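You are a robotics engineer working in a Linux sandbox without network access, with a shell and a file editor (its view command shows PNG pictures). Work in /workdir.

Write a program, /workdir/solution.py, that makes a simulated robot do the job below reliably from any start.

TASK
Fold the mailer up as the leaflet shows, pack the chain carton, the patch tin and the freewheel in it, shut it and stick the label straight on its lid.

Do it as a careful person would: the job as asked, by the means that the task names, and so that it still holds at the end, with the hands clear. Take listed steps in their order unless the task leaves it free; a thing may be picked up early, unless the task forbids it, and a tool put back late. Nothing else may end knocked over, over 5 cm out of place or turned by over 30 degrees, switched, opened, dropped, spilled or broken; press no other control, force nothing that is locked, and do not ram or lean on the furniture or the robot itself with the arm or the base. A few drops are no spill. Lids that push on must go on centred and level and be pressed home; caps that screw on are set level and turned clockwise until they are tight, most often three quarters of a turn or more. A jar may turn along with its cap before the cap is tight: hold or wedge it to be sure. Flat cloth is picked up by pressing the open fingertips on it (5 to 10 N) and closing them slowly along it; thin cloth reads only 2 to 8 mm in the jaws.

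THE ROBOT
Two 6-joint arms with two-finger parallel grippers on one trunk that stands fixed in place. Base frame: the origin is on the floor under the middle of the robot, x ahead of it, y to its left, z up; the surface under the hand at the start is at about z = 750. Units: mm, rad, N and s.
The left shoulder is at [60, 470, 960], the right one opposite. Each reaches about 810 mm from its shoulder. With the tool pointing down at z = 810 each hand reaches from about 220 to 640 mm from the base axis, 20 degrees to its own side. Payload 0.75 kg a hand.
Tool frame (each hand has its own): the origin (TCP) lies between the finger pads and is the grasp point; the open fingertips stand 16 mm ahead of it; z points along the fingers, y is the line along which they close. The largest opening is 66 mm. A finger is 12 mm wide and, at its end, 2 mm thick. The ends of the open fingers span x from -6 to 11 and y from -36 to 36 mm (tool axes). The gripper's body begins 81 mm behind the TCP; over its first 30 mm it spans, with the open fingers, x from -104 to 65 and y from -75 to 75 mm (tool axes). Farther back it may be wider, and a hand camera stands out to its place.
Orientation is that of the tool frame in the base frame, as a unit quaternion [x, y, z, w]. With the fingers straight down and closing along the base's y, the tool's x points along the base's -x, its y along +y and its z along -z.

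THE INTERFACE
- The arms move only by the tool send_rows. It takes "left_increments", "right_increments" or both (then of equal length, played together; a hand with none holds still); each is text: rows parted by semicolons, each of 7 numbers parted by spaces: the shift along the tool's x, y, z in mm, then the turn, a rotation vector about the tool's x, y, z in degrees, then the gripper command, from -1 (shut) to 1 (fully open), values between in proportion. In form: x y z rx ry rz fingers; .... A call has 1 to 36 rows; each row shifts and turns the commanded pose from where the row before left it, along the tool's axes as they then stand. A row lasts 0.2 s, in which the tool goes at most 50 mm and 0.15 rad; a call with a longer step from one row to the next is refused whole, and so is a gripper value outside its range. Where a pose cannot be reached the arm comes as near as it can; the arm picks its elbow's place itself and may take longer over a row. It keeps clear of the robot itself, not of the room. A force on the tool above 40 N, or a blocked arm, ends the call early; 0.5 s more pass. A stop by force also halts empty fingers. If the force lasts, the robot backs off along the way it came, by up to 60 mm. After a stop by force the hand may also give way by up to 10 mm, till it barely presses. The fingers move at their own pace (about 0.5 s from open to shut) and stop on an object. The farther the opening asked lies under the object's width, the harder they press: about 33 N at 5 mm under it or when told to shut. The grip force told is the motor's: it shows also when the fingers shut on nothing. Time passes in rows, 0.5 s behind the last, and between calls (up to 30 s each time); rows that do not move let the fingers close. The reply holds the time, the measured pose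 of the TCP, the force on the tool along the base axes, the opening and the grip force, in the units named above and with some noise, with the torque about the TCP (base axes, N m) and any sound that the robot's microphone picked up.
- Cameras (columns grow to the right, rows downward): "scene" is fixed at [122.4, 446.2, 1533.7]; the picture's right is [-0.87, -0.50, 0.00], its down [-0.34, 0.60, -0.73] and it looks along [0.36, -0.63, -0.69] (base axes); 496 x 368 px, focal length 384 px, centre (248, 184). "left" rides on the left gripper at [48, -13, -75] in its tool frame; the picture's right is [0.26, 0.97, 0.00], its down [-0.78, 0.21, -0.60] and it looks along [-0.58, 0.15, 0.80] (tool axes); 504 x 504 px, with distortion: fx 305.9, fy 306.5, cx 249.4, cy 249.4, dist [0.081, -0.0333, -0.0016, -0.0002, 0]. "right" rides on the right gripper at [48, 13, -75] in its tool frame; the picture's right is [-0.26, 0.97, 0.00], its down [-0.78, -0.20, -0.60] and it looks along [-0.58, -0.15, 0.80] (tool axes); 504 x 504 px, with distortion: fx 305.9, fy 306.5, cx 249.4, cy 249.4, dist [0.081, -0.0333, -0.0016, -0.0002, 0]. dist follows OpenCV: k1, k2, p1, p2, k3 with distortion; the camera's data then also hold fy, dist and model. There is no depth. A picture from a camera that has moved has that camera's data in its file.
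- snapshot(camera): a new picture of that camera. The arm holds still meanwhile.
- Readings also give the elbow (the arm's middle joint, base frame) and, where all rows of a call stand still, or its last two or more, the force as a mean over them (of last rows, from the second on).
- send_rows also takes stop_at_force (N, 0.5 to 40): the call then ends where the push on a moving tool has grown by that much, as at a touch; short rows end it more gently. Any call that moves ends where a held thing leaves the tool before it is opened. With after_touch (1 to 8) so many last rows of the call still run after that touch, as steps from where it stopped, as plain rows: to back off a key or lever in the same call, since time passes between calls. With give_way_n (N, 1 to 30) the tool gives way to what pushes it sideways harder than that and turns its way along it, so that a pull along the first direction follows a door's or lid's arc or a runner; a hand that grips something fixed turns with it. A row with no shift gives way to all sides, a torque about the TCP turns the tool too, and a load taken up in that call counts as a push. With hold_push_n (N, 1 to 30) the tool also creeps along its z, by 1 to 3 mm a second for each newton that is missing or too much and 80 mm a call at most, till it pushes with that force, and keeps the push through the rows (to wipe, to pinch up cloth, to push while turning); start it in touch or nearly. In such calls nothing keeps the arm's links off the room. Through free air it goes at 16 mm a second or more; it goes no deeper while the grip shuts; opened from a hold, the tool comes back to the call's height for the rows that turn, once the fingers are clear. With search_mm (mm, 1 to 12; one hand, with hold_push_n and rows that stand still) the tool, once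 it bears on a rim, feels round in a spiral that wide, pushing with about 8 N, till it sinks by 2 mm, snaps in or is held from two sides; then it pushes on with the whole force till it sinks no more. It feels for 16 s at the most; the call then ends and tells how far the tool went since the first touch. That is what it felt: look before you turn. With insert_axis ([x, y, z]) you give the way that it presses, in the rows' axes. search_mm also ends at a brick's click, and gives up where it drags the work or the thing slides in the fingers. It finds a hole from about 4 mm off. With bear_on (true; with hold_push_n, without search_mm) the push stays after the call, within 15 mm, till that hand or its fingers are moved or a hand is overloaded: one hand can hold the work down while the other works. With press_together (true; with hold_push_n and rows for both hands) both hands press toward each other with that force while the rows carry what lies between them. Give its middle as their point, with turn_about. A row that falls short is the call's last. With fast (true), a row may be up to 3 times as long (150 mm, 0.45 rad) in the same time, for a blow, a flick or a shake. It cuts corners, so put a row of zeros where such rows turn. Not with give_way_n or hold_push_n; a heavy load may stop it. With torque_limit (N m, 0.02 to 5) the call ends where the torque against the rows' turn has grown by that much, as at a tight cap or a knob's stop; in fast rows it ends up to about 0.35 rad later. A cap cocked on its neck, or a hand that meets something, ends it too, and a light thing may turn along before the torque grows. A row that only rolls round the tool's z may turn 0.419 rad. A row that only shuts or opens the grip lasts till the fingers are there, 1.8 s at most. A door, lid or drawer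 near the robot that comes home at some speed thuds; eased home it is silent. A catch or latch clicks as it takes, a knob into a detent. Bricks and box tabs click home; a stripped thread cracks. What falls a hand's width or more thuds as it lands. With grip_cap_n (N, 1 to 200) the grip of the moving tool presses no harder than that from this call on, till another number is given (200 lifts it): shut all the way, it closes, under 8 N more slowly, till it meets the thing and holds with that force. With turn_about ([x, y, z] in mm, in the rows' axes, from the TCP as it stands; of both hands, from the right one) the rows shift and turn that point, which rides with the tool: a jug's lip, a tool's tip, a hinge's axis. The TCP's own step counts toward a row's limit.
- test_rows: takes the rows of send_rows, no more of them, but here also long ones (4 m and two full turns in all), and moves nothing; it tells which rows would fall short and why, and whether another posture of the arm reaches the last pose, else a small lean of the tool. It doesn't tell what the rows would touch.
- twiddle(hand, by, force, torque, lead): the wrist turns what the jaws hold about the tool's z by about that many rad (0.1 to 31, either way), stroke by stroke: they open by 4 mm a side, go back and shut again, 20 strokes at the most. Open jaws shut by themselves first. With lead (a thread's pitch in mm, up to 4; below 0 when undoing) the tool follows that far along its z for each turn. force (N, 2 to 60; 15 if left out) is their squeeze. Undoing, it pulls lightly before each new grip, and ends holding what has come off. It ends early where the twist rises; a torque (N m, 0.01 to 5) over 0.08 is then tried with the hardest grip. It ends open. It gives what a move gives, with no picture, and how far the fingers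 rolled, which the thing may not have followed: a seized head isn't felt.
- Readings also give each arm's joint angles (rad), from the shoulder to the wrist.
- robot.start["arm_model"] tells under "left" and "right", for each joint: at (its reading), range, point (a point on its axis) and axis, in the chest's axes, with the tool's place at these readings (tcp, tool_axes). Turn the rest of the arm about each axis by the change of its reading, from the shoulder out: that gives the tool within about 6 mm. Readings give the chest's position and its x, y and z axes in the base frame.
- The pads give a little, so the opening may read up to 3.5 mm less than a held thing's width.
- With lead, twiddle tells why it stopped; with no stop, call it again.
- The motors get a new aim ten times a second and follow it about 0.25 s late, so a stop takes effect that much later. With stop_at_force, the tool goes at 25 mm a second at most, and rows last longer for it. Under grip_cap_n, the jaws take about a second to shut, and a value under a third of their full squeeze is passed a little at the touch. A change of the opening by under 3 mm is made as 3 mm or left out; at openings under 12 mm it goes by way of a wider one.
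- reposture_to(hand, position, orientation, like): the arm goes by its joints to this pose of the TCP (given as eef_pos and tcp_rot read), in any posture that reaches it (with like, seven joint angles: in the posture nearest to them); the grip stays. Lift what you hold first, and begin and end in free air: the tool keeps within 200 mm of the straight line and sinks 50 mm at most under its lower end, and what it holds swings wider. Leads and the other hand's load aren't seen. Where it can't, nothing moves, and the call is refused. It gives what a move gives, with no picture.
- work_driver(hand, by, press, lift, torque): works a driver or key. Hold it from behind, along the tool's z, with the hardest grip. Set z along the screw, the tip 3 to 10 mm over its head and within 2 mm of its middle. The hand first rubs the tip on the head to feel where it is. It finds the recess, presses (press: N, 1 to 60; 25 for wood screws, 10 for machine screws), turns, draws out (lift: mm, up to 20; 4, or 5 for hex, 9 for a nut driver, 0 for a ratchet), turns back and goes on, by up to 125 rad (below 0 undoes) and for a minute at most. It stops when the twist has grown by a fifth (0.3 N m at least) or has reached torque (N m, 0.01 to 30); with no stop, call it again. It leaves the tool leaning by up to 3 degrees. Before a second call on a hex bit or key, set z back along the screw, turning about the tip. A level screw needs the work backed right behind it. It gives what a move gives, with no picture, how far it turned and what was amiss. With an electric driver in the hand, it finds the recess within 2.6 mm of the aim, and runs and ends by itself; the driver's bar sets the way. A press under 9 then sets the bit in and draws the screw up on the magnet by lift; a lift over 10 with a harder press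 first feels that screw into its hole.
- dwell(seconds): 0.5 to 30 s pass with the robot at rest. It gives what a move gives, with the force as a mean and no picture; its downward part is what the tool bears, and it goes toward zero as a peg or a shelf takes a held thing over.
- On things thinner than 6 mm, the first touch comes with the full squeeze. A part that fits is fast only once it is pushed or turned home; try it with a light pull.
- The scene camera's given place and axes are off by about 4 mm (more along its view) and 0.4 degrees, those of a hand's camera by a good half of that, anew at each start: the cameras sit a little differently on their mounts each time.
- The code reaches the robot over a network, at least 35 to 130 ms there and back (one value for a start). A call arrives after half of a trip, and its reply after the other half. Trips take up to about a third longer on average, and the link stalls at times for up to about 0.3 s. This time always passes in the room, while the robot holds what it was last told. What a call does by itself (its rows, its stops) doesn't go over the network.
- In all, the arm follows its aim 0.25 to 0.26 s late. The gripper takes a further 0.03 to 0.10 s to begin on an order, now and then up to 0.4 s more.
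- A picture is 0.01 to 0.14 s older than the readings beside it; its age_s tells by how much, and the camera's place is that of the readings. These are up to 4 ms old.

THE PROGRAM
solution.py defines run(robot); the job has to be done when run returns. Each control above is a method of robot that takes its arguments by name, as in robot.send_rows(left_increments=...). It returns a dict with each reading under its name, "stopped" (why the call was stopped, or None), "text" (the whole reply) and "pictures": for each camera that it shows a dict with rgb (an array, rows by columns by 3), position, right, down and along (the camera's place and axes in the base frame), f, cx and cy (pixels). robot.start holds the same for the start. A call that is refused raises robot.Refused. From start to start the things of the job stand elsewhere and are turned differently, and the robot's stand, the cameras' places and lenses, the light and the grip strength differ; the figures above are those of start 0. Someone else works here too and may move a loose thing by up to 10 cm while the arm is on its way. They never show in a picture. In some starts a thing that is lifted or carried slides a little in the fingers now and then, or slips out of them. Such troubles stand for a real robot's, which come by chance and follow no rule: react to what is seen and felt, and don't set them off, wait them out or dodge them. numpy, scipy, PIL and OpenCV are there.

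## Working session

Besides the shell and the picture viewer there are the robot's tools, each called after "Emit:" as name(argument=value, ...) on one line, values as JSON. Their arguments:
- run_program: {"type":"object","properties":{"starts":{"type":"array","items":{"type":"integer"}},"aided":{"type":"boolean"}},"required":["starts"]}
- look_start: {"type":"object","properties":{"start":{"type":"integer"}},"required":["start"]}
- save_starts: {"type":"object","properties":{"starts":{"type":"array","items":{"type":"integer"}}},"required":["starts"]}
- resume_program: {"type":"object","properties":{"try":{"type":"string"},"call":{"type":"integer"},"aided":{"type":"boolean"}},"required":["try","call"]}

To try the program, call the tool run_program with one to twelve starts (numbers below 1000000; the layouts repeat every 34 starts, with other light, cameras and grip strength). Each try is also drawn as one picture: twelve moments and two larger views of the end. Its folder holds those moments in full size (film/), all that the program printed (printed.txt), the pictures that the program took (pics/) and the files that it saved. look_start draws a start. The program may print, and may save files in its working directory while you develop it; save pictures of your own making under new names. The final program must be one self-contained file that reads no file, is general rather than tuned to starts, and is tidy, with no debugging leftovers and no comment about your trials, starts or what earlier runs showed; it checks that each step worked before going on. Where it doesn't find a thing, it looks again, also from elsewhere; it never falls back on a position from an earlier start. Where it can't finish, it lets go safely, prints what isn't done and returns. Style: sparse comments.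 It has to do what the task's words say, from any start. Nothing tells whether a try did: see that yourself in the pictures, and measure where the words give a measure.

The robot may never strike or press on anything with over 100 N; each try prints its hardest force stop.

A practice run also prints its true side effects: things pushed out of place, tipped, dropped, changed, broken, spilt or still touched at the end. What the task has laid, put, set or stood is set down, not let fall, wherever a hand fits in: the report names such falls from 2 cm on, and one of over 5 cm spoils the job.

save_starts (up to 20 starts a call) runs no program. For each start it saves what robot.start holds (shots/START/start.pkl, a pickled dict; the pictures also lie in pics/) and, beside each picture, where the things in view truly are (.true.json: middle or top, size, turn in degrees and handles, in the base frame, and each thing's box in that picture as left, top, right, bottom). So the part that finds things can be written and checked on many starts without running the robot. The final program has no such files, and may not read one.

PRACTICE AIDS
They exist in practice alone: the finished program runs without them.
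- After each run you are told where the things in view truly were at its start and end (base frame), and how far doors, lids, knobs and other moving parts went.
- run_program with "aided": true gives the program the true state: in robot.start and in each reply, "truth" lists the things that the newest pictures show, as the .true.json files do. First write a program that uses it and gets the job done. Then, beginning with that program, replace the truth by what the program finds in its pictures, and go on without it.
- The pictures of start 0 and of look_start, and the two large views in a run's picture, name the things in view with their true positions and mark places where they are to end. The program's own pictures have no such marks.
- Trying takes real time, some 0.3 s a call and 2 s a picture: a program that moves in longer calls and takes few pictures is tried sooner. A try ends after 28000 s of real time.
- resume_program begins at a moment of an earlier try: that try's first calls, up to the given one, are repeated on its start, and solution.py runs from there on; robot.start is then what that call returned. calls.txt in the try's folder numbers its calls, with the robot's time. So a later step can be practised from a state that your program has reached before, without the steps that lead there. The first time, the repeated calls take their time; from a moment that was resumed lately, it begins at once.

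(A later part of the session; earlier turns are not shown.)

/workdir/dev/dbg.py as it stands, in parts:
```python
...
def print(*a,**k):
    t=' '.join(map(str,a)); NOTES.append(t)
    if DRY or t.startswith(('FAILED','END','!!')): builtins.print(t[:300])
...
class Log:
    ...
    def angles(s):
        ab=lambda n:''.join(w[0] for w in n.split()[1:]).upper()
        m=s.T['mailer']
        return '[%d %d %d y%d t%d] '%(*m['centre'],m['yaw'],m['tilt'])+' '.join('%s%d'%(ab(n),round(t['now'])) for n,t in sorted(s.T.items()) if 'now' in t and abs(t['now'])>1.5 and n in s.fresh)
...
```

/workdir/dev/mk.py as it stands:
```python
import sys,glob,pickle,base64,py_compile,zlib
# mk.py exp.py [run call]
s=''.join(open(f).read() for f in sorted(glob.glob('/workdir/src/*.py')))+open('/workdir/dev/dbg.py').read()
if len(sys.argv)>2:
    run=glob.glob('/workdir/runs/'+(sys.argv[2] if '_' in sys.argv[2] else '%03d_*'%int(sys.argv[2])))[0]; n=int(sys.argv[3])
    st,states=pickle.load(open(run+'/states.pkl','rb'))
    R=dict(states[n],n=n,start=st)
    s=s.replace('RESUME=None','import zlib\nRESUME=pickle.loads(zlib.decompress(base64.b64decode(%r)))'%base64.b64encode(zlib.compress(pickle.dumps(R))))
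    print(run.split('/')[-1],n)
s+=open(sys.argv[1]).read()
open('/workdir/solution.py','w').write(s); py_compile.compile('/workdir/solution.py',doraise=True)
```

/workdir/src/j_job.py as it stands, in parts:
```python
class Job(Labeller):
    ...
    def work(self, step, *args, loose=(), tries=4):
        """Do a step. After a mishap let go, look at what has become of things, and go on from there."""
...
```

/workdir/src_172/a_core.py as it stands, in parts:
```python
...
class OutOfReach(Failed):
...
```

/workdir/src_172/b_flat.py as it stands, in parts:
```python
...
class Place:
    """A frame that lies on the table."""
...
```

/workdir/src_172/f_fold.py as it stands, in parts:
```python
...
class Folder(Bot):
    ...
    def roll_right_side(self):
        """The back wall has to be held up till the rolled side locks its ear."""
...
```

Emit:
run_program(starts=[369,380,381,382,383,384,385,386], aided=true)

```text
start 369: the program crashed; ended at 323 s after 138 calls; force stops 0; side effects: none; picture: runs/174_start369/film.png
truly, at the start (base frame, mm): mailer middle [308.0, -129.0, 751.0], turned -100.0 degrees; chain carton middle [505.0, 176.0, 759.0], turned 30.0 degrees; mailer inside top [312.0, -129.0, 753.0], turned -100.0 degrees; patch tin middle [336.0, 324.0, 758.0], turned -144.0 degrees; freewheel middle [271.0, 162.0, 758.0], turned 32.0 degrees; label middle [535.0, -447.0, 825.0], turned -78.0 degrees; mailer left inner wall middle [342.0, 62.0, 751.0], turned to 0.0 degrees (shut 90.0, open 0.0); mailer left wall top middle [336.0, 29.0, 751.0], turned to 0.0 degrees (shut 90.0, open 0.0); mailer left outer wall middle [330.0, -6.0, 751.0], turned to -0.0 degrees (shut 90.0, open 0.0); mailer left front ear middle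 [243.0, 0.0, 751.0], turned to -0.0 degrees (shut 90.0, open 0.0); mailer right back ear middle [373.0, -257.0, 751.0], turned to 0.0 degrees (shut 90.0, open 0.0); mailer right outer wall middle [286.0, -252.0, 751.0], turned to -0.0 degrees (shut 90.0, open 0.0); mailer left back ear middle [413.0, -31.0, 751.0], turned to 0.0 degrees (shut 90.0, open 0.0); mailer back wall middle [395.0, -144.0, 751.0], turned to -0.0 degrees (shut 90.0, open 0.0); mailer right wall top middle [280.0, -286.0, 751.0], turned to 0.0 degrees (shut 90.0, open 0.0); mailer right lid wing middle [462.0, -263.0, 751.0], turned to 0.0 degrees (shut 90.0, open 0.0)
truly, at the end (base frame, mm): mailer middle [326.0, -27.0, 751.0], turned -90.0 degrees; chain carton middle [407.0, 323.0, 759.0], turned 61.0 degrees; mailer inside top [330.0, -27.0, 753.0], turned -90.0 degrees; patch tin middle [336.0, 324.0, 758.0], turned -144.0 degrees; freewheel middle [602.0, 288.0, 758.0], turned 69.0 degrees; label middle [535.0, -447.0, 825.0], turned -78.0 degrees; mailer right inner wall middle [327.0, -221.0, 752.0], turned to -0.0 degrees (shut 90.0, open 0.0); label feeder middle [575.0, -439.0, 787.0], turned -78.0 degrees; mailer right wall top middle [327.0, -187.0, 752.0], turned to -0.0 degrees (shut 90.0, open 0.0); mailer left inner wall middle [325.0, 167.0, 752.0], turned to 0.1 degrees (shut 90.0, open 0.0); mailer right outer wall middle [327.0, -152.0, 752.0], turned to 0.0 degrees (shut 90.0, open 0.0); mailer right back ear middle [413.0, -142.0, 751.0], turned to -0.0 degrees (shut 90.0, open 0.0); mailer left wall top middle [325.0, 133.0, 752.0], turned to -0.1 degrees (shut 90.0, open 0.0); mailer right lid wing middle [501.0, -131.0, 752.0], turned to 0.1 degrees (shut 90.0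, open 0.0); mailer right front ear middle [240.0, -143.0, 752.0], turned to 0.1 degrees (shut 90.0, open 0.0); mailer left outer wall middle [325.0, 98.0, 752.0], turned to 0.0 degrees (shut 90.0, open 0.0)
truly, parts that move: mailer left inner wall turns from 90 (shut) to 0 (open) degrees: 0 at the start, 0 to 0.1 on the way, 0.1 at the end; mailer left wall top turns from 90 (shut) to 0 (open) degrees: 0 at the start, -0.1 to 0 on the way, -0.1 at the end; mailer left outer wall turns from 90 (shut) to 0 (open) degrees: -0 at the start, -0 to -0 on the way, 0 at the end; mailer left front ear turns from 90 (shut) to 0 (open) degrees: -0 at the start, -0 to -0 on the way, 0 at the end; mailer right back ear turns from 90 (shut) to 0 (open) degrees: 0 at the start, -0.1 to 0 on the way, -0 at the end; mailer right outer wall turns from 90 (shut) to 0 (open) degrees: -0 at the start, -0 to -0 on the way, 0 at the end; mailer left back ear turns from 90 (shut) to 0 (open) degrees: 0 at the start, 0 to 0.1 on the way, 0.1 at the end; mailer back wall turns from 90 (shut) to 0 (open) degrees: -0 at the start, -0 to -0 on the way, 0 at the end
!! dropped chain carton on patch tin d41 38 patch [336, 324, 758] t0 freew [271, 162, 758] t0 chain [361, 362, 774] t17
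!! 38 lay_out (): slipped
!! unstacked 60 patch [336, 324, 758] t0 freew [271, 162, 758] t0 chain [407, 323, 759] t0
!! done 138 patch [336, 324, 758] t0 freew [602, 288, 758] t0 chain [407, 323, 759] t0
END 138 322.3 [326 -27 751 y-90 t0] 
Traceback (most recent call last):
  File "solution.py", line 2359, in run
    finally: print('END',robot.n,b.reply['clock'],robot.angles() if 'mailer' in robot.T else ''); robot.save()
                                                                                                  ~~~~~~~~~~^^
  File "solution.py", line 2334, in save
    pickle.dump(s.log,open('log.pkl','wb')); pickle.dump((st,s.states),open('states.pkl','wb'))
                                             ~~~~~~~~~~~^^^^^^^^^^^^^^^^^^^^^^^^^^^^^^^^^^^^^^^
AttributeError: Can't get local object 'run.<locals>.clear'

start 380: the program crashed; ended at 429 s after 185 calls; force stops 0; side effects: none; picture: runs/174_start380/film.png
truly, at the start (base frame, mm): mailer middle [386.0, -155.0, 751.0], turned -93.0 degrees; chain carton middle [546.0, 124.0, 759.0], turned -148.0 degrees; mailer inside top [390.0, -155.0, 753.0], turned -93.0 degrees; patch tin middle [636.0, 251.0, 758.0], turned 63.0 degrees; freewheel middle [388.0, 163.0, 758.0], turned -174.0 degrees; label middle [401.0, -515.0, 825.0], turned -99.0 degrees; mailer right outer wall middle [379.0, -280.0, 751.0], turned to -0.0 degrees (shut 90.0, open 0.0); mailer right wall top middle [378.0, -314.0, 751.0], turned to 0.0 degrees (shut 90.0, open 0.0); mailer right front ear middle [293.0, -265.0, 751.0], turned to -0.0 degrees (shut 90.0, open 0.0); mailer right back ear middle [466.0, -274.0, 751.0], turned to 0.0 degrees (shut 90.0, open 0.0); mailer right inner wall middle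 [376.0, -349.0, 751.0], turned to 0.0 degrees (shut 90.0, open 0.0); mailer left front ear middle [305.0, -36.0, 751.0], turned to -0.0 degrees (shut 90.0, open 0.0); mailer left inner wall middle [396.0, 39.0, 751.0], turned to 0.0 degrees (shut 90.0, open 0.0); mailer left wall top middle [394.0, 5.0, 751.0], turned to 0.0 degrees (shut 90.0, open 0.0); mailer front wall middle [298.0, -150.0, 751.0], turned to 0.0 degrees (shut 90.0, open 0.0); mailer back wall middle [474.0, -159.0, 751.0], turned to -0.0 degrees (shut 90.0, open 0.0)
truly, at the end (base frame, mm): mailer middle [345.0, -32.0, 751.0], turned -90.0 degrees; chain carton middle [538.0, 290.0, 759.0], turned 179.0 degrees; mailer inside top [349.0, -32.0, 753.0], turned -90.0 degrees; patch tin middle [636.0, 251.0, 758.0], turned 63.0 degrees; freewheel middle [430.0, 282.0, 758.0], turned -177.0 degrees; label middle [401.0, -515.0, 825.0], turned -99.0 degrees; label feeder middle [441.0, -521.0, 787.0], turned -99.0 degrees; mailer right inner wall middle [343.0, -227.0, 752.0], turned to 0.0 degrees (shut 90.0, open 0.0); mailer right wall top middle [343.0, -192.0, 752.0], turned to 0.0 degrees (shut 90.0, open 0.0); mailer right outer wall middle [344.0, -157.0, 752.0], turned to 0.0 degrees (shut 90.0, open 0.0); mailer left inner wall middle [346.0, 162.0, 752.0], turned to 0.0 degrees (shut 90.0, open 0.0); mailer right back ear middle [430.0, -148.0, 751.0], turned to -0.0 degrees (shut 90.0, open 0.0); mailer left wall top middle [346.0, 127.0, 752.0], turned to -0.0 degrees (shut 90.0, open 0.0); mailer right front ear middle [257.0, -147.0, 752.0], turned to 0.0 degrees (shut 90.0, open 0.0); mailer right lid wing middle [519.0, -139.0, 752.0], turned to 0.1 degrees (shut 90.0, open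 0.0); mailer left outer wall middle [346.0, 93.0, 752.0], turned to 0.0 degrees (shut 90.0, open 0.0)
truly, parts that move: mailer right outer wall turns from 90 (shut) to 0 (open) degrees: -0 at the start, -0 to -0 on the way, 0 at the end; mailer right wall top turns from 90 (shut) to 0 (open) degrees: 0 at the start, 0 to 0 on the way, 0 at the end; mailer right front ear turns from 90 (shut) to 0 (open) degrees: -0 at the start, -0 to -0 on the way, 0 at the end; mailer right back ear turns from 90 (shut) to 0 (open) degrees: 0 at the start, -0.1 to 0 on the way, -0 at the end; mailer right inner wall turns from 90 (shut) to 0 (open) degrees: 0 at the start, 0 to 0 on the way, 0 at the end; mailer left front ear turns from 90 (shut) to 0 (open) degrees: -0 at the start, -0 to -0 on the way, 0 at the end; mailer left inner wall turns from 90 (shut) to 0 (open) degrees: 0 at the start, 0 to 0.1 on the way, 0 at the end; mailer left wall top turns from 90 (shut) to 0 (open) degrees: 0 at the start, -0.1 to 0 on the way, -0 at the end
!! dropped chain carton on freewheel d3 38 patch [636, 251, 758] t0 freew [388, 163, 758] t0 chain [383, 162, 776] t0
!! 38 lay_out (): slipped
!! unstacked 83 patch [636, 251, 758] t0 freew [387, 163, 758] t0 chain [340, 195, 762] t6
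!! done 185 patch [636, 251, 758] t0 freew [430, 282, 758] t0 chain [538, 290, 759] t0
END 185 428.2 [345 -32 751 y-90 t0] 
Traceback (most recent call last):
  File "solution.py", line 2359, in run
    finally: print('END',robot.n,b.reply['clock'],robot.angles() if 'mailer' in robot.T else ''); robot.save()
                                                                                                  ~~~~~~~~~~^^
  File "solution.py", line 2334, in save
    pickle.dump(s.log,open('log.pkl','wb')); pickle.dump((st,s.states),open('states.pkl','wb'))
                                             ~~~~~~~~~~~^^^^^^^^^^^^^^^^^^^^^^^^^^^^^^^^^^^^^^^
AttributeError: Can't get local object 'run.<locals>.clear'

start 381: the program crashed; ended at 377 s after 157 calls; force stops 0; side effects: none; picture: runs/174_start381/film.png
truly, at the start (base frame, mm): mailer middle [320.0, -212.0, 751.0], turned -122.0 degrees; chain carton middle [524.0, 204.0, 759.0], turned 116.0 degrees; mailer inside top [323.0, -214.0, 753.0], turned -122.0 degrees; patch tin middle [577.0, -25.0, 758.0], turned -35.0 degrees; freewheel middle [402.0, 127.0, 758.0], turned 2.0 degrees; label middle [458.0, -502.0, 825.0], turned -123.0 degrees; mailer right back ear middle [332.0, -356.0, 751.0], turned to 0.0 degrees (shut 90.0, open 0.0); mailer back wall middle [395.0, -259.0, 751.0], turned to -0.0 degrees (shut 90.0, open 0.0); mailer left inner wall middle [424.0, -48.0, 751.0], turned to 0.0 degrees (shut 90.0, open 0.0); mailer left front ear middle [308.0, -69.0, 751.0], turned to -0.0 degrees (shut 90.0, open 0.0); mailer right outer wall middle [253.0, -318.0, 751.0], turned to -0.0 degrees (shut 90.0, open 0.0); mailer left wall top middle [405.0, -77.0, 751.0],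 turned to 0.0 degrees (shut 90.0, open 0.0); mailer right lid wing middle [412.0, -394.0, 751.0], turned to 0.0 degrees (shut 90.0, open 0.0); mailer lid middle [468.0, -305.0, 751.0], turned to -0.0 degrees (shut 90.0, open 0.0); mailer left outer wall middle [387.0, -106.0, 751.0], turned to -0.0 degrees (shut 90.0, open 0.0); mailer front wall middle [246.0, -165.0, 751.0], turned to 0.0 degrees (shut 90.0, open 0.0)
truly, at the end (base frame, mm): mailer middle [339.0, -31.0, 751.0], turned -91.0 degrees; chain carton middle [524.0, 204.0, 759.0], turned 116.0 degrees; mailer inside top [343.0, -32.0, 753.0], turned -91.0 degrees; patch tin middle [416.0, 257.0, 758.0], turned 0.0 degrees; freewheel middle [478.0, 156.0, 758.0], turned 27.0 degrees; label middle [458.0, -502.0, 825.0], turned -123.0 degrees; mailer right inner wall middle [334.0, -225.0, 752.0], turned to -0.0 degrees (shut 90.0, open 0.0); label feeder middle [492.0, -524.0, 787.0], turned -123.0 degrees; mailer right wall top middle [335.0, -191.0, 752.0], turned to -0.0 degrees (shut 90.0, open 0.0); mailer right outer wall middle [335.0, -156.0, 752.0], turned to 0.0 degrees (shut 90.0, open 0.0); mailer right back ear middle [422.0, -148.0, 751.0], turned to -0.0 degrees (shut 90.0, open 0.0); mailer left inner wall middle [343.0, 163.0, 751.0], turned to 0.1 degrees (shut 90.0, open 0.0); mailer left wall top middle [342.0, 128.0, 752.0], turned to -0.1 degrees (shut 90.0, open 0.0); mailer right lid wing middle [511.0, -141.0, 752.0], turned to 0.1 degrees (shut 90.0, open 0.0); mailer right front ear middle [249.0, -144.0, 752.0], turned to 0.1 degrees (shut 90.0, open 0.0); mailer left outer wall middle [342.0, 94.0, 752.0], turned to 0.0 degrees (shut 90.0, open 0.0)
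truly, parts that move: mailer right back ear turns from 90 (shut) to 0 (open) degrees: 0 at the start, -0.1 to 0.1 on the way, -0 at the end; mailer back wall turns from 90 (shut) to 0 (open) degrees: -0 at the start, -0 to -0 on the way, -0 at the end; mailer left inner wall turns from 90 (shut) to 0 (open) degrees: 0 at the start, 0 to 0.1 on the way, 0.1 at the end; mailer left front ear turns from 90 (shut) to 0 (open) degrees: -0 at the start, -0.1 to -0 on the way, -0 at the end; mailer right outer wall turns from 90 (shut) to 0 (open) degrees: -0 at the start, -0 to -0 on the way, 0 at the end; mailer left wall top turns from 90 (shut) to 0 (open) degrees: 0 at the start, -0.1 to 0 on the way, -0.1 at the end; mailer right lid wing turns from 90 (shut) to 0 (open) degrees: 0 at the start, 0 to 0.1 on the way, 0.1 at the end; mailer lid turns from 90 (shut) to 0 (open) degrees: -0 at the start, -0 to -0 on the way, 0 at the end
!! dropped freewheel on chain carton d19 38 patch [577, -25, 758] t0 freew [523, 184, 776] t0 chain [524, 204, 759] t0
!! 38 lay_out (): slipped
!! unstacked 60 patch [577, -25, 758] t0 freew [478, 156, 758] t0 chain [524, 204, 759] t0
!! done 157 patch [416, 257, 758] t0 freew [478, 156, 758] t0 chain [524, 204, 759] t0
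END 157 375.8 [339 -31 751 y-91 t0] 
Traceback (most recent call last):
  File "solution.py", line 2359, in run
    finally: print('END',robot.n,b.reply['clock'],robot.angles() if 'mailer' in robot.T else ''); robot.save()
                                                                                                  ~~~~~~~~~~^^
  File "solution.py", line 2334, in save
    pickle.dump(s.log,open('log.pkl','wb')); pickle.dump((st,s.states),open('states.pkl','wb'))
                                             ~~~~~~~~~~~^^^^^^^^^^^^^^^^^^^^^^^^^^^^^^^^^^^^^^^
AttributeError: Can't get local object 'run.<locals>.clear'

start 382: the program crashed; ended at 318 s after 140 calls; force stops 0; side effects: none; picture: runs/174_start382/film.png
truly, at the start (base frame, mm): mailer middle [315.0, -92.0, 751.0], turned -117.0 degrees; chain carton middle [488.0, 200.0, 759.0], turned 58.0 degrees; mailer inside top [318.0, -94.0, 753.0], turned -117.0 degrees; patch tin middle [517.0, 66.0, 758.0], turned -30.0 degrees; freewheel middle [320.0, 163.0, 758.0], turned -63.0 degrees; label middle [340.0, -441.0, 825.0], turned -107.0 degrees; mailer left wall top middle [386.0, 51.0, 751.0], turned to 0.0 degrees (shut 90.0, open 0.0); mailer left inner wall middle [402.0, 81.0, 751.0], turned to 0.0 degrees (shut 90.0, open 0.0); mailer left front ear middle [289.0, 49.0, 751.0], turned to -0.0 degrees (shut 90.0, open 0.0); mailer left outer wall middle [371.0, 20.0, 751.0], turned to -0.0 degrees (shut 90.0, open 0.0); mailer right outer wall middle [259.0, -204.0, 751.0], turned to -0.0 degrees (shut 90.0, open 0.0); mailer right back ear middle [341.0, -234.0, 751.0], turned to 0.0 degrees (shut 90.0, open 0.0); mailer right wall top middle [243.0, -235.0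, 751.0], turned to 0.0 degrees (shut 90.0, open 0.0); mailer back wall middle [393.0, -132.0, 751.0], turned to -0.0 degrees (shut 90.0, open 0.0); mailer right inner wall middle [228.0, -266.0, 751.0], turned to 0.0 degrees (shut 90.0, open 0.0); mailer right front ear middle [186.0, -156.0, 751.0], turned to -0.0 degrees (shut 90.0, open 0.0)
truly, at the end (base frame, mm): mailer middle [350.0, -27.0, 752.0], turned -91.0 degrees; chain carton middle [488.0, 200.0, 759.0], turned 58.0 degrees; mailer inside top [354.0, -27.0, 753.0], turned -91.0 degrees; patch tin middle [507.0, 303.0, 758.0], turned 1.0 degrees; freewheel middle [602.0, 284.0, 758.0], turned -115.0 degrees; label middle [340.0, -441.0, 825.0], turned -107.0 degrees; label feeder middle [379.0, -453.0, 787.0], turned -107.0 degrees; mailer right inner wall middle [347.0, -221.0, 752.0], turned to -0.0 degrees (shut 90.0, open 0.0); mailer right wall top middle [347.0, -187.0, 752.0], turned to -0.0 degrees (shut 90.0, open 0.0); mailer left inner wall middle [353.0, 167.0, 752.0], turned to 0.1 degrees (shut 90.0, open 0.0); mailer right outer wall middle [348.0, -152.0, 752.0], turned to 0.0 degrees (shut 90.0, open 0.0); mailer right back ear middle [435.0, -144.0, 751.0], turned to -0.0 degrees (shut 90.0, open 0.0); mailer left wall top middle [353.0, 132.0, 752.0], turned to -0.1 degrees (shut 90.0, open 0.0); mailer right front ear middle [261.0, -141.0, 752.0], turned to 0.1 degrees (shut 90.0, open 0.0); mailer right lid wing middle [523.0, -136.0, 752.0], turned to 0.1 degrees (shut 90.0, open 0.0); mailer left outer wall middle [352.0, 98.0, 752.0], turned to 0.0 degrees (shut 90.0, open 0.0)
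truly, parts that move: mailer left wall top turns from 90 (shut) to 0 (open) degrees: 0 at the start, -0.1 to 0 on the way, -0.1 at the end; mailer left inner wall turns from 90 (shut) to 0 (open) degrees: 0 at the start, 0 to 0.1 on the way, 0.1 at the end; mailer left front ear turns from 90 (shut) to 0 (open) degrees: -0 at the start, -0 to -0 on the way, 0 at the end; mailer left outer wall turns from 90 (shut) to 0 (open) degrees: -0 at the start, -0 to -0 on the way, 0 at the end; mailer right outer wall turns from 90 (shut) to 0 (open) degrees: -0 at the start, -0 to -0 on the way, 0 at the end; mailer right back ear turns from 90 (shut) to 0 (open) degrees: 0 at the start, -0.1 to 0 on the way, -0 at the end; mailer right wall top turns from 90 (shut) to 0 (open) degrees: 0 at the start, 0 to 0 on the way, -0 at the end; mailer back wall turns from 90 (shut) to 0 (open) degrees: -0 at the start, -0 to -0 on the way, -0 at the end
!! dropped patch tin on freewheel d36 38 patch [381, 199, 758] t0 freew [320, 163, 758] t0 chain [488, 200, 759] t0
!! 38 lay_out (): slipped
!! unstacked 49 patch [381, 199, 758] t0 freew [320, 163, 758] t0 chain [488, 200, 759] t0
!! done 140 patch [507, 303, 758] t0 freew [602, 284, 758] t0 chain [488, 200, 759] t0
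END 140 316.7 [350 -27 752 y-91 t0] 
Traceback (most recent call last):
  File "solution.py", line 2359, in run
    finally: print('END',robot.n,b.reply['clock'],robot.angles() if 'mailer' in robot.T else ''); robot.save()
                                                                                                  ~~~~~~~~~~^^
  File "solution.py", line 2334, in save
    pickle.dump(s.log,open('log.pkl','wb')); pickle.dump((st,s.states),open('states.pkl','wb'))
                                             ~~~~~~~~~~~^^^^^^^^^^^^^^^^^^^^^^^^^^^^^^^^^^^^^^^
AttributeError: Can't get local object 'run.<locals>.clear'

start 383: the program crashed; ended at 326 s after 135 calls; force stops 0; side effects: none; picture: runs/174_start383/film.png
truly, at the start (base frame, mm): mailer middle [317.0, -195.0, 751.0], turned -67.0 degrees; chain carton middle [437.0, 179.0, 759.0], turned 87.0 degrees; mailer inside top [320.0, -193.0, 753.0], turned -67.0 degrees; patch tin middle [600.0, 212.0, 758.0], turned 48.0 degrees; freewheel middle [271.0, 243.0, 758.0], turned 180.0 degrees; label middle [492.0, -417.0, 825.0], turned -124.0 degrees; mailer back wall middle [398.0, -160.0, 751.0], turned to -0.0 degrees (shut 90.0, open 0.0); mailer right back ear middle [441.0, -267.0, 751.0], turned to 0.0 degrees (shut 90.0, open 0.0); mailer right outer wall middle [365.0, -310.0, 751.0], turned to -0.0 degrees (shut 90.0, open 0.0); mailer front wall middle [236.0, -229.0, 751.0], turned to 0.0 degrees (shut 90.0, open 0.0); mailer right wall top middle [379.0, -342.0, 751.0], turned to 0.0 degrees (shut 90.0, open 0.0); mailer lid middle [478.0, -127.0, 751.0], turned to -0.0 degrees (shut 90.0, open 0.0); mailer left inner wall middle [242.0, -16.0, 751.0], turned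 to 0.0 degrees (shut 90.0, open 0.0); mailer left back ear middle [352.0, -55.0, 751.0], turned to 0.0 degrees (shut 90.0, open 0.0); mailer right front ear middle [281.0, -334.0, 751.0], turned to -0.0 degrees (shut 90.0, open 0.0); mailer right lid wing middle [519.0, -224.0, 751.0], turned to 0.0 degrees (shut 90.0, open 0.0)
truly, at the end (base frame, mm): mailer middle [350.0, -29.0, 752.0], turned -89.0 degrees; chain carton middle [464.0, 291.0, 759.0], turned 179.0 degrees; mailer inside top [354.0, -29.0, 753.0], turned -89.0 degrees; patch tin middle [618.0, 194.0, 758.0], turned 29.0 degrees; label middle [492.0, -417.0, 825.0], turned -124.0 degrees; label feeder middle [525.0, -440.0, 787.0], turned -124.0 degrees; mailer right inner wall middle [355.0, -223.0, 752.0], turned to -0.0 degrees (shut 90.0, open 0.0); mailer right wall top middle [354.0, -189.0, 752.0], turned to 0.0 degrees (shut 90.0, open 0.0); mailer left inner wall middle [345.0, 165.0, 752.0], turned to 0.1 degrees (shut 90.0, open 0.0); mailer right outer wall middle [354.0, -154.0, 752.0], turned to 0.0 degrees (shut 90.0, open 0.0); mailer right back ear middle [440.0, -142.0, 751.0], turned to 0.0 degrees (shut 90.0, open 0.0); mailer left wall top middle [346.0, 131.0, 752.0], turned to -0.1 degrees (shut 90.0, open 0.0); mailer right front ear middle [267.0, -146.0, 752.0], turned to 0.0 degrees (shut 90.0, open 0.0); mailer right lid wing middle [528.0, -130.0, 752.0], turned to 0.1 degrees (shut 90.0, open 0.0); mailer left outer wall middle [347.0, 96.0, 752.0], turned to 0.0 degrees (shut 90.0, open 0.0); mailer left back ear middle [434.0, 88.0, 752.0], turned to 0.0 degrees (shut 90.0, open 0.0)
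truly, parts that move: mailer back wall turns from 90 (shut) to 0 (open) degrees: -0 at the start, -0 to -0 on the way, -0 at the end; mailer right back ear turns from 90 (shut) to 0 (open) degrees: 0 at the start, -0.1 to 0 on the way, 0 at the end; mailer right outer wall turns from 90 (shut) to 0 (open) degrees: -0 at the start, -0 to -0 on the way, 0 at the end; mailer front wall turns from 90 (shut) to 0 (open) degrees: 0 at the start, 0 to 0 on the way, 0 at the end; mailer right wall top turns from 90 (shut) to 0 (open) degrees: 0 at the start, 0 to 0 on the way, 0 at the end; mailer lid turns from 90 (shut) to 0 (open) degrees: -0 at the start, -0 to -0 on the way, 0 at the end; mailer left inner wall turns from 90 (shut) to 0 (open) degrees: 0 at the start, 0 to 0.2 on the way, 0.1 at the end; mailer left back ear turns from 90 (shut) to 0 (open) degrees: 0 at the start, -0.1 to 0 on the way, 0 at the end
!! dropped freewheel on patch tin d42 38 patch [618, 194, 758] t0 freew [570, 250, 758] t0 chain [437, 179, 759] t0
!! 38 lay_out (): slipped
!! unstacked 49 patch [618, 194, 758] t0 freew [570, 250, 758] t0 chain [437, 179, 759] t0
!! done 135 patch [618, 194, 758] t0 freew [570, 250, 758] t0 chain [464, 291, 759] t0
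END 135 324.7 [350 -29 752 y-89 t0] 
Traceback (most recent call last):
  File "solution.py", line 2359, in run
    finally: print('END',robot.n,b.reply['clock'],robot.angles() if 'mailer' in robot.T else ''); robot.save()
                                                                                                  ~~~~~~~~~~^^
  File "solution.py", line 2334, in save
    pickle.dump(s.log,open('log.pkl','wb')); pickle.dump((st,s.states),open('states.pkl','wb'))
                                             ~~~~~~~~~~~^^^^^^^^^^^^^^^^^^^^^^^^^^^^^^^^^^^^^^^
AttributeError: Can't get local object 'run.<locals>.clear'

start 384: the program crashed; ended at 312 s after 132 calls; force stops 0; side effects: none; picture: runs/174_start384/film.png
truly, at the start (base frame, mm): mailer middle [394.0, -172.0, 751.0], turned -108.0 degrees; chain carton middle [502.0, 275.0, 759.0], turned 35.0 degrees; mailer inside top [398.0, -173.0, 753.0], turned -108.0 degrees; patch tin middle [572.0, 72.0, 758.0], turned -176.0 degrees; freewheel middle [360.0, 173.0, 758.0], turned -152.0 degrees; label middle [541.0, -463.0, 825.0], turned -59.0 degrees; mailer front wall middle [310.0, -145.0, 751.0], turned to 0.0 degrees (shut 90.0, open 0.0); mailer back wall middle [478.0, -199.0, 751.0], turned to -0.0 degrees (shut 90.0, open 0.0); mailer right outer wall middle [356.0, -291.0, 751.0], turned to -0.0 degrees (shut 90.0, open 0.0); mailer left front ear middle [347.0, -36.0, 751.0], turned to -0.0 degrees (shut 90.0, open 0.0); mailer right front ear middle [276.0, -255.0, 751.0], turned to -0.0 degrees (shut 90.0, open 0.0); mailer left inner wall middle [453.0, 13.0, 751.0], turned to 0.0 degrees (shut 90.0, open 0.0); mailer right back ear middle [441.0, -308.0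, 751.0], turned to 0.0 degrees (shut 90.0, open 0.0); mailer left wall top middle [443.0, -20.0, 751.0], turned to 0.0 degrees (shut 90.0, open 0.0); mailer right wall top middle [345.0, -324.0, 751.0], turned to 0.0 degrees (shut 90.0, open 0.0); mailer left outer wall middle [432.0, -53.0, 751.0], turned to -0.0 degrees (shut 90.0, open 0.0)
truly, at the end (base frame, mm): mailer middle [349.0, -26.0, 752.0], turned -92.0 degrees; chain carton middle [502.0, 275.0, 759.0], turned 35.0 degrees; mailer inside top [353.0, -26.0, 753.0], turned -92.0 degrees; patch tin middle [531.0, 171.0, 758.0], turned -170.0 degrees; freewheel middle [603.0, 245.0, 758.0], turned -120.0 degrees; label middle [541.0, -463.0, 825.0], turned -59.0 degrees; mailer right inner wall middle [344.0, -220.0, 752.0], turned to 0.0 degrees (shut 90.0, open 0.0); label feeder middle [576.0, -443.0, 787.0], turned -59.0 degrees; mailer right wall top middle [345.0, -186.0, 752.0], turned to 0.0 degrees (shut 90.0, open 0.0); mailer left inner wall middle [354.0, 168.0, 752.0], turned to 0.1 degrees (shut 90.0, open 0.0); mailer right outer wall middle [346.0, -151.0, 752.0], turned to 0.0 degrees (shut 90.0, open 0.0); mailer right back ear middle [432.0, -143.0, 751.0], turned to -0.0 degrees (shut 90.0, open 0.0); mailer left wall top middle [353.0, 134.0, 752.0], turned to -0.1 degrees (shut 90.0, open 0.0); mailer right lid wing middle [521.0, -136.0, 752.0], turned to 0.1 degrees (shut 90.0, open 0.0); mailer right front ear middle [259.0, -138.0, 752.0], turned to 0.1 degrees (shut 90.0, open 0.0); mailer left outer wall middle [352.0, 99.0, 752.0], turned to 0.0 degrees (shut 90.0, open 0.0)
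truly, parts that move: mailer front wall turns from 90 (shut) to 0 (open) degrees: 0 at the start, 0 to 0.1 on the way, 0.1 at the end; mailer back wall turns from 90 (shut) to 0 (open) degrees: -0 at the start, -0 to -0 on the way, 0 at the end; mailer right outer wall turns from 90 (shut) to 0 (open) degrees: -0 at the start, -0 to -0 on the way, 0 at the end; mailer left front ear turns from 90 (shut) to 0 (open) degrees: -0 at the start, -0 to -0 on the way, 0 at the end; mailer right front ear turns from 90 (shut) to 0 (open) degrees: -0 at the start, -0 to 0.1 on the way, 0.1 at the end; mailer left inner wall turns from 90 (shut) to 0 (open) degrees: 0 at the start, 0 to 0.1 on the way, 0.1 at the end; mailer right back ear turns from 90 (shut) to 0 (open) degrees: 0 at the start, -0.1 to 0 on the way, -0 at the end; mailer left wall top turns from 90 (shut) to 0 (open) degrees: 0 at the start, -0.1 to 0 on the way, -0.1 at the end
!! dropped freewheel on patch tin d0 39 patch [572, 72, 758] t0 freew [453, 156, 758] t0 chain [502, 275, 759] t0
!! 39 lay_out (): slipped
!! unstacked 50 patch [572, 72, 758] t0 freew [453, 156, 758] t0 chain [502, 275, 759] t0
!! done 132 patch [531, 171, 758] t0 freew [603, 245, 758] t0 chain [502, 275, 759] t0
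END 132 310.6 [349 -26 752 y-92 t0] 
Traceback (most recent call last):
  File "solution.py", line 2359, in run
    finally: print('END',robot.n,b.reply['clock'],robot.angles() if 'mailer' in robot.T else ''); robot.save()
                                                                                                  ~~~~~~~~~~^^
  File "solution.py", line 2334, in save
    pickle.dump(s.log,open('log.pkl','wb')); pickle.dump((st,s.states),open('states.pkl','wb'))
                                             ~~~~~~~~~~~^^^^^^^^^^^^^^^^^^^^^^^^^^^^^^^^^^^^^^^
AttributeError: Can't get local object 'run.<locals>.clear'

start 385: the program crashed; ended at 395 s after 170 calls; force stops 0; side effects: none; picture: runs/174_start385/film.png
truly, at the start (base frame, mm): mailer middle [331.0, -121.0, 751.0], turned -123.0 degrees; chain carton middle [504.0, 131.0, 759.0], turned 36.0 degrees; mailer inside top [334.0, -123.0, 753.0], turned -123.0 degrees; patch tin middle [378.0, 319.0, 758.0], turned -6.0 degrees; freewheel middle [378.0, 174.0, 758.0], turned -16.0 degrees; label middle [430.0, -452.0, 825.0], turned -61.0 degrees; mailer back wall middle [405.0, -169.0, 751.0], turned to -0.0 degrees (shut 90.0, open 0.0); mailer right back ear middle [341.0, -265.0, 751.0], turned to 0.0 degrees (shut 90.0, open 0.0); mailer lid middle [477.0, -216.0, 751.0], turned to -0.0 degrees (shut 90.0, open 0.0); mailer right outer wall middle [263.0, -226.0, 751.0], turned to -0.0 degrees (shut 90.0, open 0.0); mailer right lid wing middle [420.0, -305.0, 751.0], turned to 0.0 degrees (shut 90.0, open 0.0); mailer right wall top middle [244.0, -255.0, 751.0], turned to 0.0 degrees (shut 90.0, open 0.0); mailer left back ear middle [466.0, -72.0, 751.0],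 turned to 0.0 degrees (shut 90.0, open 0.0); mailer front wall middle [257.0, -73.0, 751.0], turned to 0.0 degrees (shut 90.0, open 0.0); mailer right inner wall middle [225.0, -284.0, 751.0], turned to 0.0 degrees (shut 90.0, open 0.0); mailer left lid wing middle [535.0, -128.0, 751.0], turned to 0.0 degrees (shut 90.0, open 0.0)
truly, at the end (base frame, mm): mailer middle [349.0, -29.0, 751.0], turned -92.0 degrees; chain carton middle [504.0, 177.0, 759.0], turned 39.0 degrees; mailer inside top [353.0, -29.0, 753.0], turned -92.0 degrees; patch tin middle [506.0, 296.0, 758.0], turned -1.0 degrees; freewheel middle [607.0, 279.0, 758.0], turned 23.0 degrees; label middle [430.0, -452.0, 825.0], turned -61.0 degrees; label feeder middle [465.0, -432.0, 787.0], turned -61.0 degrees; mailer right inner wall middle [344.0, -223.0, 752.0], turned to -0.0 degrees (shut 90.0, open 0.0); mailer right wall top middle [345.0, -188.0, 752.0], turned to -0.0 degrees (shut 90.0, open 0.0); mailer left inner wall middle [354.0, 165.0, 752.0], turned to 0.0 degrees (shut 90.0, open 0.0); mailer right outer wall middle [346.0, -154.0, 752.0], turned to 0.0 degrees (shut 90.0, open 0.0); mailer right back ear middle [433.0, -146.0, 752.0], turned to 0.0 degrees (shut 90.0, open 0.0); mailer left wall top middle [353.0, 131.0, 752.0], turned to -0.0 degrees (shut 90.0, open 0.0); mailer right lid wing middle [521.0, -139.0, 752.0], turned to 0.1 degrees (shut 90.0, open 0.0); mailer right front ear middle [259.0, -141.0, 752.0], turned to 0.1 degrees (shut 90.0, open 0.0); mailer left outer wall middle [352.0, 96.0, 752.0], turned to 0.0 degrees (shut 90.0, open 0.0)
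truly, parts that move: mailer back wall turns from 90 (shut) to 0 (open) degrees: -0 at the start, -0 to -0 on the way, -0 at the end; mailer right back ear turns from 90 (shut) to 0 (open) degrees: 0 at the start, -0.1 to 0 on the way, 0 at the end; mailer lid turns from 90 (shut) to 0 (open) degrees: -0 at the start, -0 to -0 on the way, 0 at the end; mailer right outer wall turns from 90 (shut) to 0 (open) degrees: -0 at the start, -0 to -0 on the way, 0 at the end; mailer right lid wing turns from 90 (shut) to 0 (open) degrees: 0 at the start, 0 to 0.1 on the way, 0.1 at the end; mailer right wall top turns from 90 (shut) to 0 (open) degrees: 0 at the start, 0 to 0 on the way, -0 at the end; mailer left back ear turns from 90 (shut) to 0 (open) degrees: 0 at the start, 0 to 0.1 on the way, 0.1 at the end; mailer front wall turns from 90 (shut) to 0 (open) degrees: 0 at the start, 0 to 0 on the way, 0 at the end
!! dropped patch tin on chain carton d33 38 patch [537, 106, 772] t20 freew [378, 174, 758] t0 chain [504, 131, 759] t0
!! 38 lay_out (): slipped
!! unstacked 60 patch [543, 77, 758] t0 freew [378, 174, 758] t0 chain [504, 131, 759] t0
!! done 170 patch [506, 296, 758] t0 freew [607, 279, 758] t0 chain [504, 177, 759] t0
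END 170 394.0 [349 -29 751 y-92 t0] 
Traceback (most recent call last):
  File "solution.py", line 2359, in run
    finally: print('END',robot.n,b.reply['clock'],robot.angles() if 'mailer' in robot.T else ''); robot.save()
                                                                                                  ~~~~~~~~~~^^
  File "solution.py", line 2334, in save
    pickle.dump(s.log,open('log.pkl','wb')); pickle.dump((st,s.states),open('states.pkl','wb'))
                                             ~~~~~~~~~~~^^^^^^^^^^^^^^^^^^^^^^^^^^^^^^^^^^^^^^^
AttributeError: Can't get local object 'run.<locals>.clear'

start 386: the program crashed; ended at 439 s after 188 calls; force stops 0; side effects: none; picture: runs/174_start386/film.png
truly, at the start (base frame, mm): mailer middle [306.0, -210.0, 751.0], turned -58.0 degrees; chain carton middle [537.0, 195.0, 759.0], turned -149.0 degrees; mailer inside top [310.0, -207.0, 753.0], turned -58.0 degrees; patch tin middle [308.0, 220.0, 758.0], turned -173.0 degrees; freewheel middle [250.0, 81.0, 758.0], turned -179.0 degrees; label middle [311.0, -612.0, 825.0], turned -70.0 degrees; mailer left lid wing middle [399.0, -28.0, 751.0], turned to 0.0 degrees (shut 90.0, open 0.0); mailer left back ear middle [319.0, -66.0, 751.0], turned to 0.0 degrees (shut 90.0, open 0.0); mailer left inner wall middle [204.0, -45.0, 751.0], turned to 0.0 degrees (shut 90.0, open 0.0); mailer left wall top middle [222.0, -74.0, 751.0], turned to 0.0 degrees (shut 90.0, open 0.0); mailer left outer wall middle [240.0, -103.0, 751.0], turned to -0.0 degrees (shut 90.0, open 0.0); mailer right wall top middle [390.0, -345.0, 751.0], turned to 0.0 degrees (shut 90.0, open 0.0); mailer right outer wall middle [372.0, -316.0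, 751.0], turned to -0.0 degrees (shut 90.0, open 0.0); mailer right inner wall middle [408.0, -375.0, 751.0], turned to 0.0 degrees (shut 90.0, open 0.0); mailer lid middle [455.0, -118.0, 751.0], turned to -0.0 degrees (shut 90.0, open 0.0); mailer right front ear middle [293.0, -353.0, 751.0], turned to -0.0 degrees (shut 90.0, open 0.0)
truly, at the end (base frame, mm): mailer middle [326.0, -22.0, 752.0], turned -89.0 degrees; chain carton middle [481.0, 260.0, 759.0], turned -179.0 degrees; mailer inside top [330.0, -22.0, 753.0], turned -89.0 degrees; patch tin middle [595.0, 258.0, 758.0], turned 180.0 degrees; freewheel middle [370.0, 250.0, 758.0], turned -154.0 degrees; label middle [311.0, -612.0, 825.0], turned -70.0 degrees; mailer right inner wall middle [328.0, -216.0, 752.0], turned to -0.0 degrees (shut 90.0, open 0.0); mailer right wall top middle [328.0, -182.0, 752.0], turned to -0.0 degrees (shut 90.0, open 0.0); mailer left inner wall middle [323.0, 172.0, 752.0], turned to 0.1 degrees (shut 90.0, open 0.0); label feeder middle [349.0, -598.0, 787.0], turned -70.0 degrees; mailer right outer wall middle [327.0, -147.0, 752.0], turned to 0.0 degrees (shut 90.0, open 0.0); mailer right back ear middle [414.0, -136.0, 752.0], turned to 0.0 degrees (shut 90.0, open 0.0); mailer left wall top middle [323.0, 138.0, 752.0], turned to -0.1 degrees (shut 90.0, open 0.0); mailer right lid wing middle [502.0, -125.0, 752.0], turned to 0.1 degrees (shut 90.0, open 0.0); mailer left back ear middle [411.0, 94.0, 752.0], turned to 0.0 degrees (shut 90.0, open 0.0); mailer left outer wall middle [324.0, 103.0, 752.0], turned to 0.0 degrees (shut 90.0, open 0.0)
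truly, parts that move: mailer left lid wing turns from 90 (shut) to 0 (open) degrees: 0 at the start, 0 to 0.1 on the way, 0.1 at the end; mailer left back ear turns from 90 (shut) to 0 (open) degrees: 0 at the start, -0.1 to 0 on the way, 0 at the end; mailer left inner wall turns from 90 (shut) to 0 (open) degrees: 0 at the start, 0 to 0.1 on the way, 0.1 at the end; mailer left wall top turns from 90 (shut) to 0 (open) degrees: 0 at the start, -0.2 to 0 on the way, -0.1 at the end; mailer left outer wall turns from 90 (shut) to 0 (open) degrees: -0 at the start, -0 to -0 on the way, 0 at the end; mailer right wall top turns from 90 (shut) to 0 (open) degrees: 0 at the start, 0 to 0 on the way, -0 at the end; mailer right outer wall turns from 90 (shut) to 0 (open) degrees: -0 at the start, -0 to -0 on the way, 0 at the end; mailer right inner wall turns from 90 (shut) to 0 (open) degrees: 0 at the start, 0 to 0 on the way, -0 at the end
!! dropped chain carton on patch tin d21 38 patch [308, 220, 758] t0 freew [250, 81, 758] t0 chain [328, 227, 776] t0
!! 38 lay_out (): slipped
!! unstacked 68 patch [307, 220, 758] t0 freew [250, 81, 758] t0 chain [357, 179, 759] t0
!! done 188 patch [595, 258, 758] t0 freew [370, 250, 758] t0 chain [481, 260, 759] t0
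END 188 438.0 [326 -22 752 y-89 t0] 
Traceback (most recent call last):
  File "solution.py", line 2359, in run
    finally: print('END',robot.n,b.reply['clock'],robot.angles() if 'mailer' in robot.T else ''); robot.save()
                                                                                                  ~~~~~~~~~~^^
  File "solution.py", line 2334, in save
    pickle.dump(s.log,open('log.pkl','wb')); pickle.dump((st,s.states),open('states.pkl','wb'))
                                             ~~~~~~~~~~~^^^^^^^^^^^^^^^^^^^^^^^^^^^^^^^^^^^^^^^
AttributeError: Can't get local object 'run.<locals>.clear'
```

```bash
cd /workdir && grep -n "" runs/144_start330/notes.txt | sed -n '/^[0-9]*:2[012][0-9] /p' | cut -c1-210 | tail -14; cat > dev/e71.py <<'E'
QUIET=()
FIRST=[1]
@guarded
def run(b,robot,V):
    b.dropped=None
    print('!! ready',b.ready,b.spot.xyt,b.box.xyt,b.folds['back'])
    b.clicks=0
    def step():
        if FIRST:
            FIRST.pop(); b.box=Place(*(b.box.xyt)); b.spot=Place(*(b.spot.xyt+[0,16,0]))
            raise OutOfReach('staged')
        b.roll_right_side()
    b.work(step,loose=['right outer','back','left back ear'])
    print('!! rolled',b.rolled,robot.angles())
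E
python dev/mk.py dev/e71.py 144_start330 225
```

```text
45:205 side r [203.5 -16.   17.2] e[ 1.4 -1.  -0.1] F[-2  1  2] w58 [355 -23 751 y-93 t0] FW88 LBE102 LFE91 RIW10 
46:206 swung r [131.5 -14.6 117.3] e[ 3.3  0.4 -1.1] F[ 3 -1 -4] w58 [355 -23 751 y-93 t0] FW88 LBE102 LFE91 RFE91 RIW25 ROW43 RWT11 
47:207 under r [125.8 -16.2  40.9] e[ 3.  -0.5 -1.9] F[-4  6 -6] w58 [355 -24 751 y-93 t0] FW88 LBE102 LFE91 RFE91 RIW13 ROW28 RWT2 
48:208 side r [ 65.2 -14.8  62.6] e[ 8.9  1.9 -2.5] F[17 -7  6] w59 [355 -24 751 y-93 t0] FW88 LBE102 LFE91 RFE97 RIW12 ROW91 
49:214 == t613 v2 s0.21 err [ 0.5 -2.   0.5] RI-6 | [355 -24 752 y-93 t0] LBE102 LFE91 RBE102 RFE91 RIW12 ROW48 
50:218 pinched l [-97.5  93.6  30.3] e[ 0.7 -0.6 -4.2] F[14 17 -1] w2 [356 -25 751 y-93 t0] FW88 LBE76 RBE102 RFE86 ROW48 
51:219 turned l [-100.7   56.9   47. ] e[-2.4 -1.  -4.5] F[ 7  8 -5] w2 [354 -24 751 y-91 t0] FW88 LBE75 LFE90 RBE102 RFE86 ROW48 
52:221 free l [-100.5   67.3   48.1] e[-2.3 -1.1 -2. ] F[-6 -6  2] w44 [353 -24 751 y-91 t0] BW18 FW88 LBE82 LFE90 RBE102 RFE86 ROW48 
53:222 pinched l [-99.9  81.5  49. ] e[-1.5  2.   5.4] F[ -8 -11  -6] w2 [354 -24 753 y-92 t1] BW19 FW88 LBE75 RBE102 RFE86 ROW48 
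54:223 turned l [-99.6  43.7  52.1] e[-1.2  2.5  5.1] F[4 5 2] w2 [354 -24 751 y-92 t0] FW88 LBE76 LFE90 RBE102 RFE86 ROW48 
55:225 free l [-99.8  50.8  48.6] e[-1.4 -0.3 -0.5] F[-8 -7  1] w44 [354 -24 751 y-92 t0] BW26 FW88 LBE82 LFE90 RBE102 RFE86 ROW48 
56:226 pinched l [-92.1  80.2  43.4] e[-1.1  1.8  0.4] F[-15 -16   2] w2 [354 -24 751 y-92 t0] BW24 FW88 LBE89 LFE90 RBE102 RFE86 ROW48 
57:227 turned l [-92.   41.8  48.9] e[-1.   0.8  3.1] F[7 3 3] w2 [354 -24 751 y-92 t0] BW70 FW88 LBE88 LFE90 RBE102 RFE86 ROW48 
58:229 stop l [-93.   26.6  40.6] e[-2.  -0.4  2.6] F[6 7 7] w2 [354 -24 751 y-92 t0] BW87 FW88 LBE87 LFE90 RBE102 RFE86 ROW48 
144_start330 225
```

Emit:
resume_program(try="144_start330", call=225, aided=true)

```text
start 330: the program ran to its end; ended at 847 s after 68 calls; force stops 1, the hardest at 40 N; side effects: spares box right side is still touched; spares box right inner is still touched; picture: runs/175_start330/film.png
truly, at the start (base frame, mm): mailer middle [338.0, -70.0, 751.0], turned -101.0 degrees; chain carton middle [484.0, 123.0, 759.0], turned 102.0 degrees; mailer inside top [341.0, -71.0, 753.0], turned -101.0 degrees; patch tin middle [611.0, 98.0, 758.0], turned -39.0 degrees; freewheel middle [274.0, 225.0, 758.0], turned 48.0 degrees; label middle [397.0, -486.0, 825.0], turned -76.0 degrees; mailer right back ear middle [400.0, -200.0, 751.0], turned to 0.0 degrees (shut 90.0, open 0.0); mailer right outer wall middle [313.0, -193.0, 751.0], turned to -0.0 degrees (shut 90.0, open 0.0); mailer right wall top middle [306.0, -227.0, 751.0], turned to 0.0 degrees (shut 90.0, open 0.0); mailer right inner wall middle [300.0, -260.0, 751.0], turned to 0.0 degrees (shut 90.0, open 0.0); mailer right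 lid wing middle [489.0, -207.0, 751.0], turned to 0.0 degrees (shut 90.0, open 0.0); mailer back wall middle [424.0, -87.0, 751.0], turned to -0.0 degrees (shut 90.0, open 0.0); mailer left front ear middle [275.0, 60.0, 751.0], turned to -0.0 degrees (shut 90.0, open 0.0); mailer right front ear middle [230.0, -166.0, 751.0], turned to -0.0 degrees (shut 90.0, open 0.0); mailer left outer wall middle [362.0, 53.0, 751.0], turned to -0.0 degrees (shut 90.0, open 0.0); mailer left wall top middle [369.0, 87.0, 751.0], turned to 0.0 degrees (shut 90.0, open 0.0)
truly, at the end (base frame, mm): mailer middle [361.0, -1.0, 751.0], turned -81.0 degrees; chain carton middle [490.0, 298.0, 759.0], turned 0.0 degrees; mailer inside top [365.0, -1.0, 753.0], turned -81.0 degrees; patch tin middle [571.0, 193.0, 758.0], turned -33.0 degrees; freewheel middle [600.0, 287.0, 758.0], turned -7.0 degrees; label middle [397.0, -486.0, 825.0], turned -76.0 degrees; mailer right front ear middle [342.0, -95.0, 782.0], turned to 89.6 degrees (shut 90.0, open 0.0); mailer right wall top middle [374.0, -90.0, 815.0], turned to 81.7 degrees (shut 90.0, open 0.0); mailer right inner wall middle [374.0, -87.0, 784.0], turned to 98.7 degrees (shut 90.0, open 0.0); mailer right outer wall middle [375.0, -93.0, 783.0], turned to 90.0 degrees (shut 90.0, open 0.0); mailer right back ear middle [406.0, -85.0, 782.0], turned to 89.6 degrees (shut 90.0, open 0.0); mailer front wall middle [304.0, -10.0, 783.0], turned to 88.2 degrees (shut 90.0, open 0.0); mailer right lid wing middle [437.0, -96.0, 870.0], turned to -1.4 degrees (shut 90.0, open 0.0); mailer back wall middle [417.0, 7.0, 783.0], turned to 88.7 degrees (shut 90.0, open 0.0); mailer lid middle [420.0, 8.0, 869.0], turned to -1.1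 degrees (shut 90.0, open 0.0); mailer left lid wing middle [404.0, 112.0, 870.0], turned to 0.3 degrees (shut 90.0, open 0.0)
truly, parts that move: mailer right back ear turns from 90 (shut) to 0 (open) degrees: 0 at the start, -0.1 to 172 on the way, 89.6 at the end; mailer right outer wall turns from 90 (shut) to 0 (open) degrees: -0 at the start, -0 to 91 on the way, 90 at the end; mailer right wall top turns from 90 (shut) to 0 (open) degrees: 0 at the start, -0.8 to 98.1 on the way, 81.7 at the end; mailer right inner wall turns from 90 (shut) to 0 (open) degrees: 0 at the start, -0.1 to 110.2 on the way, 98.7 at the end; mailer right lid wing turns from 90 (shut) to 0 (open) degrees: 0 at the start, -5.9 to 0.5 on the way, -1.4 at the end; mailer back wall turns from 90 (shut) to 0 (open) degrees: -0 at the start, -0.1 to 89.9 on the way, 88.7 at the end; mailer left front ear turns from 90 (shut) to 0 (open) degrees: -0 at the start, -56.7 to 152.2 on the way, 90.1 at the end; mailer right front ear turns from 90 (shut) to 0 (open) degrees: -0 at the start, -55.6 to 152.6 on the way, 89.6 at the end
!! ready True [348.  -25.   -1.6] [353.  -28.5  -1.6] 25.5
!! 225 step (): staged
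!! rolled {1: True, -1: False} [361 -1 751 y-81 t0] BW89 FW88 LFE90 RBE90 RFE90 RIW99 RWT82
END 293 846.6 [361 -1 751 y-81 t0] BW89 FW88 LFE90 RBE90 RFE90 RIW99 RWT82
```

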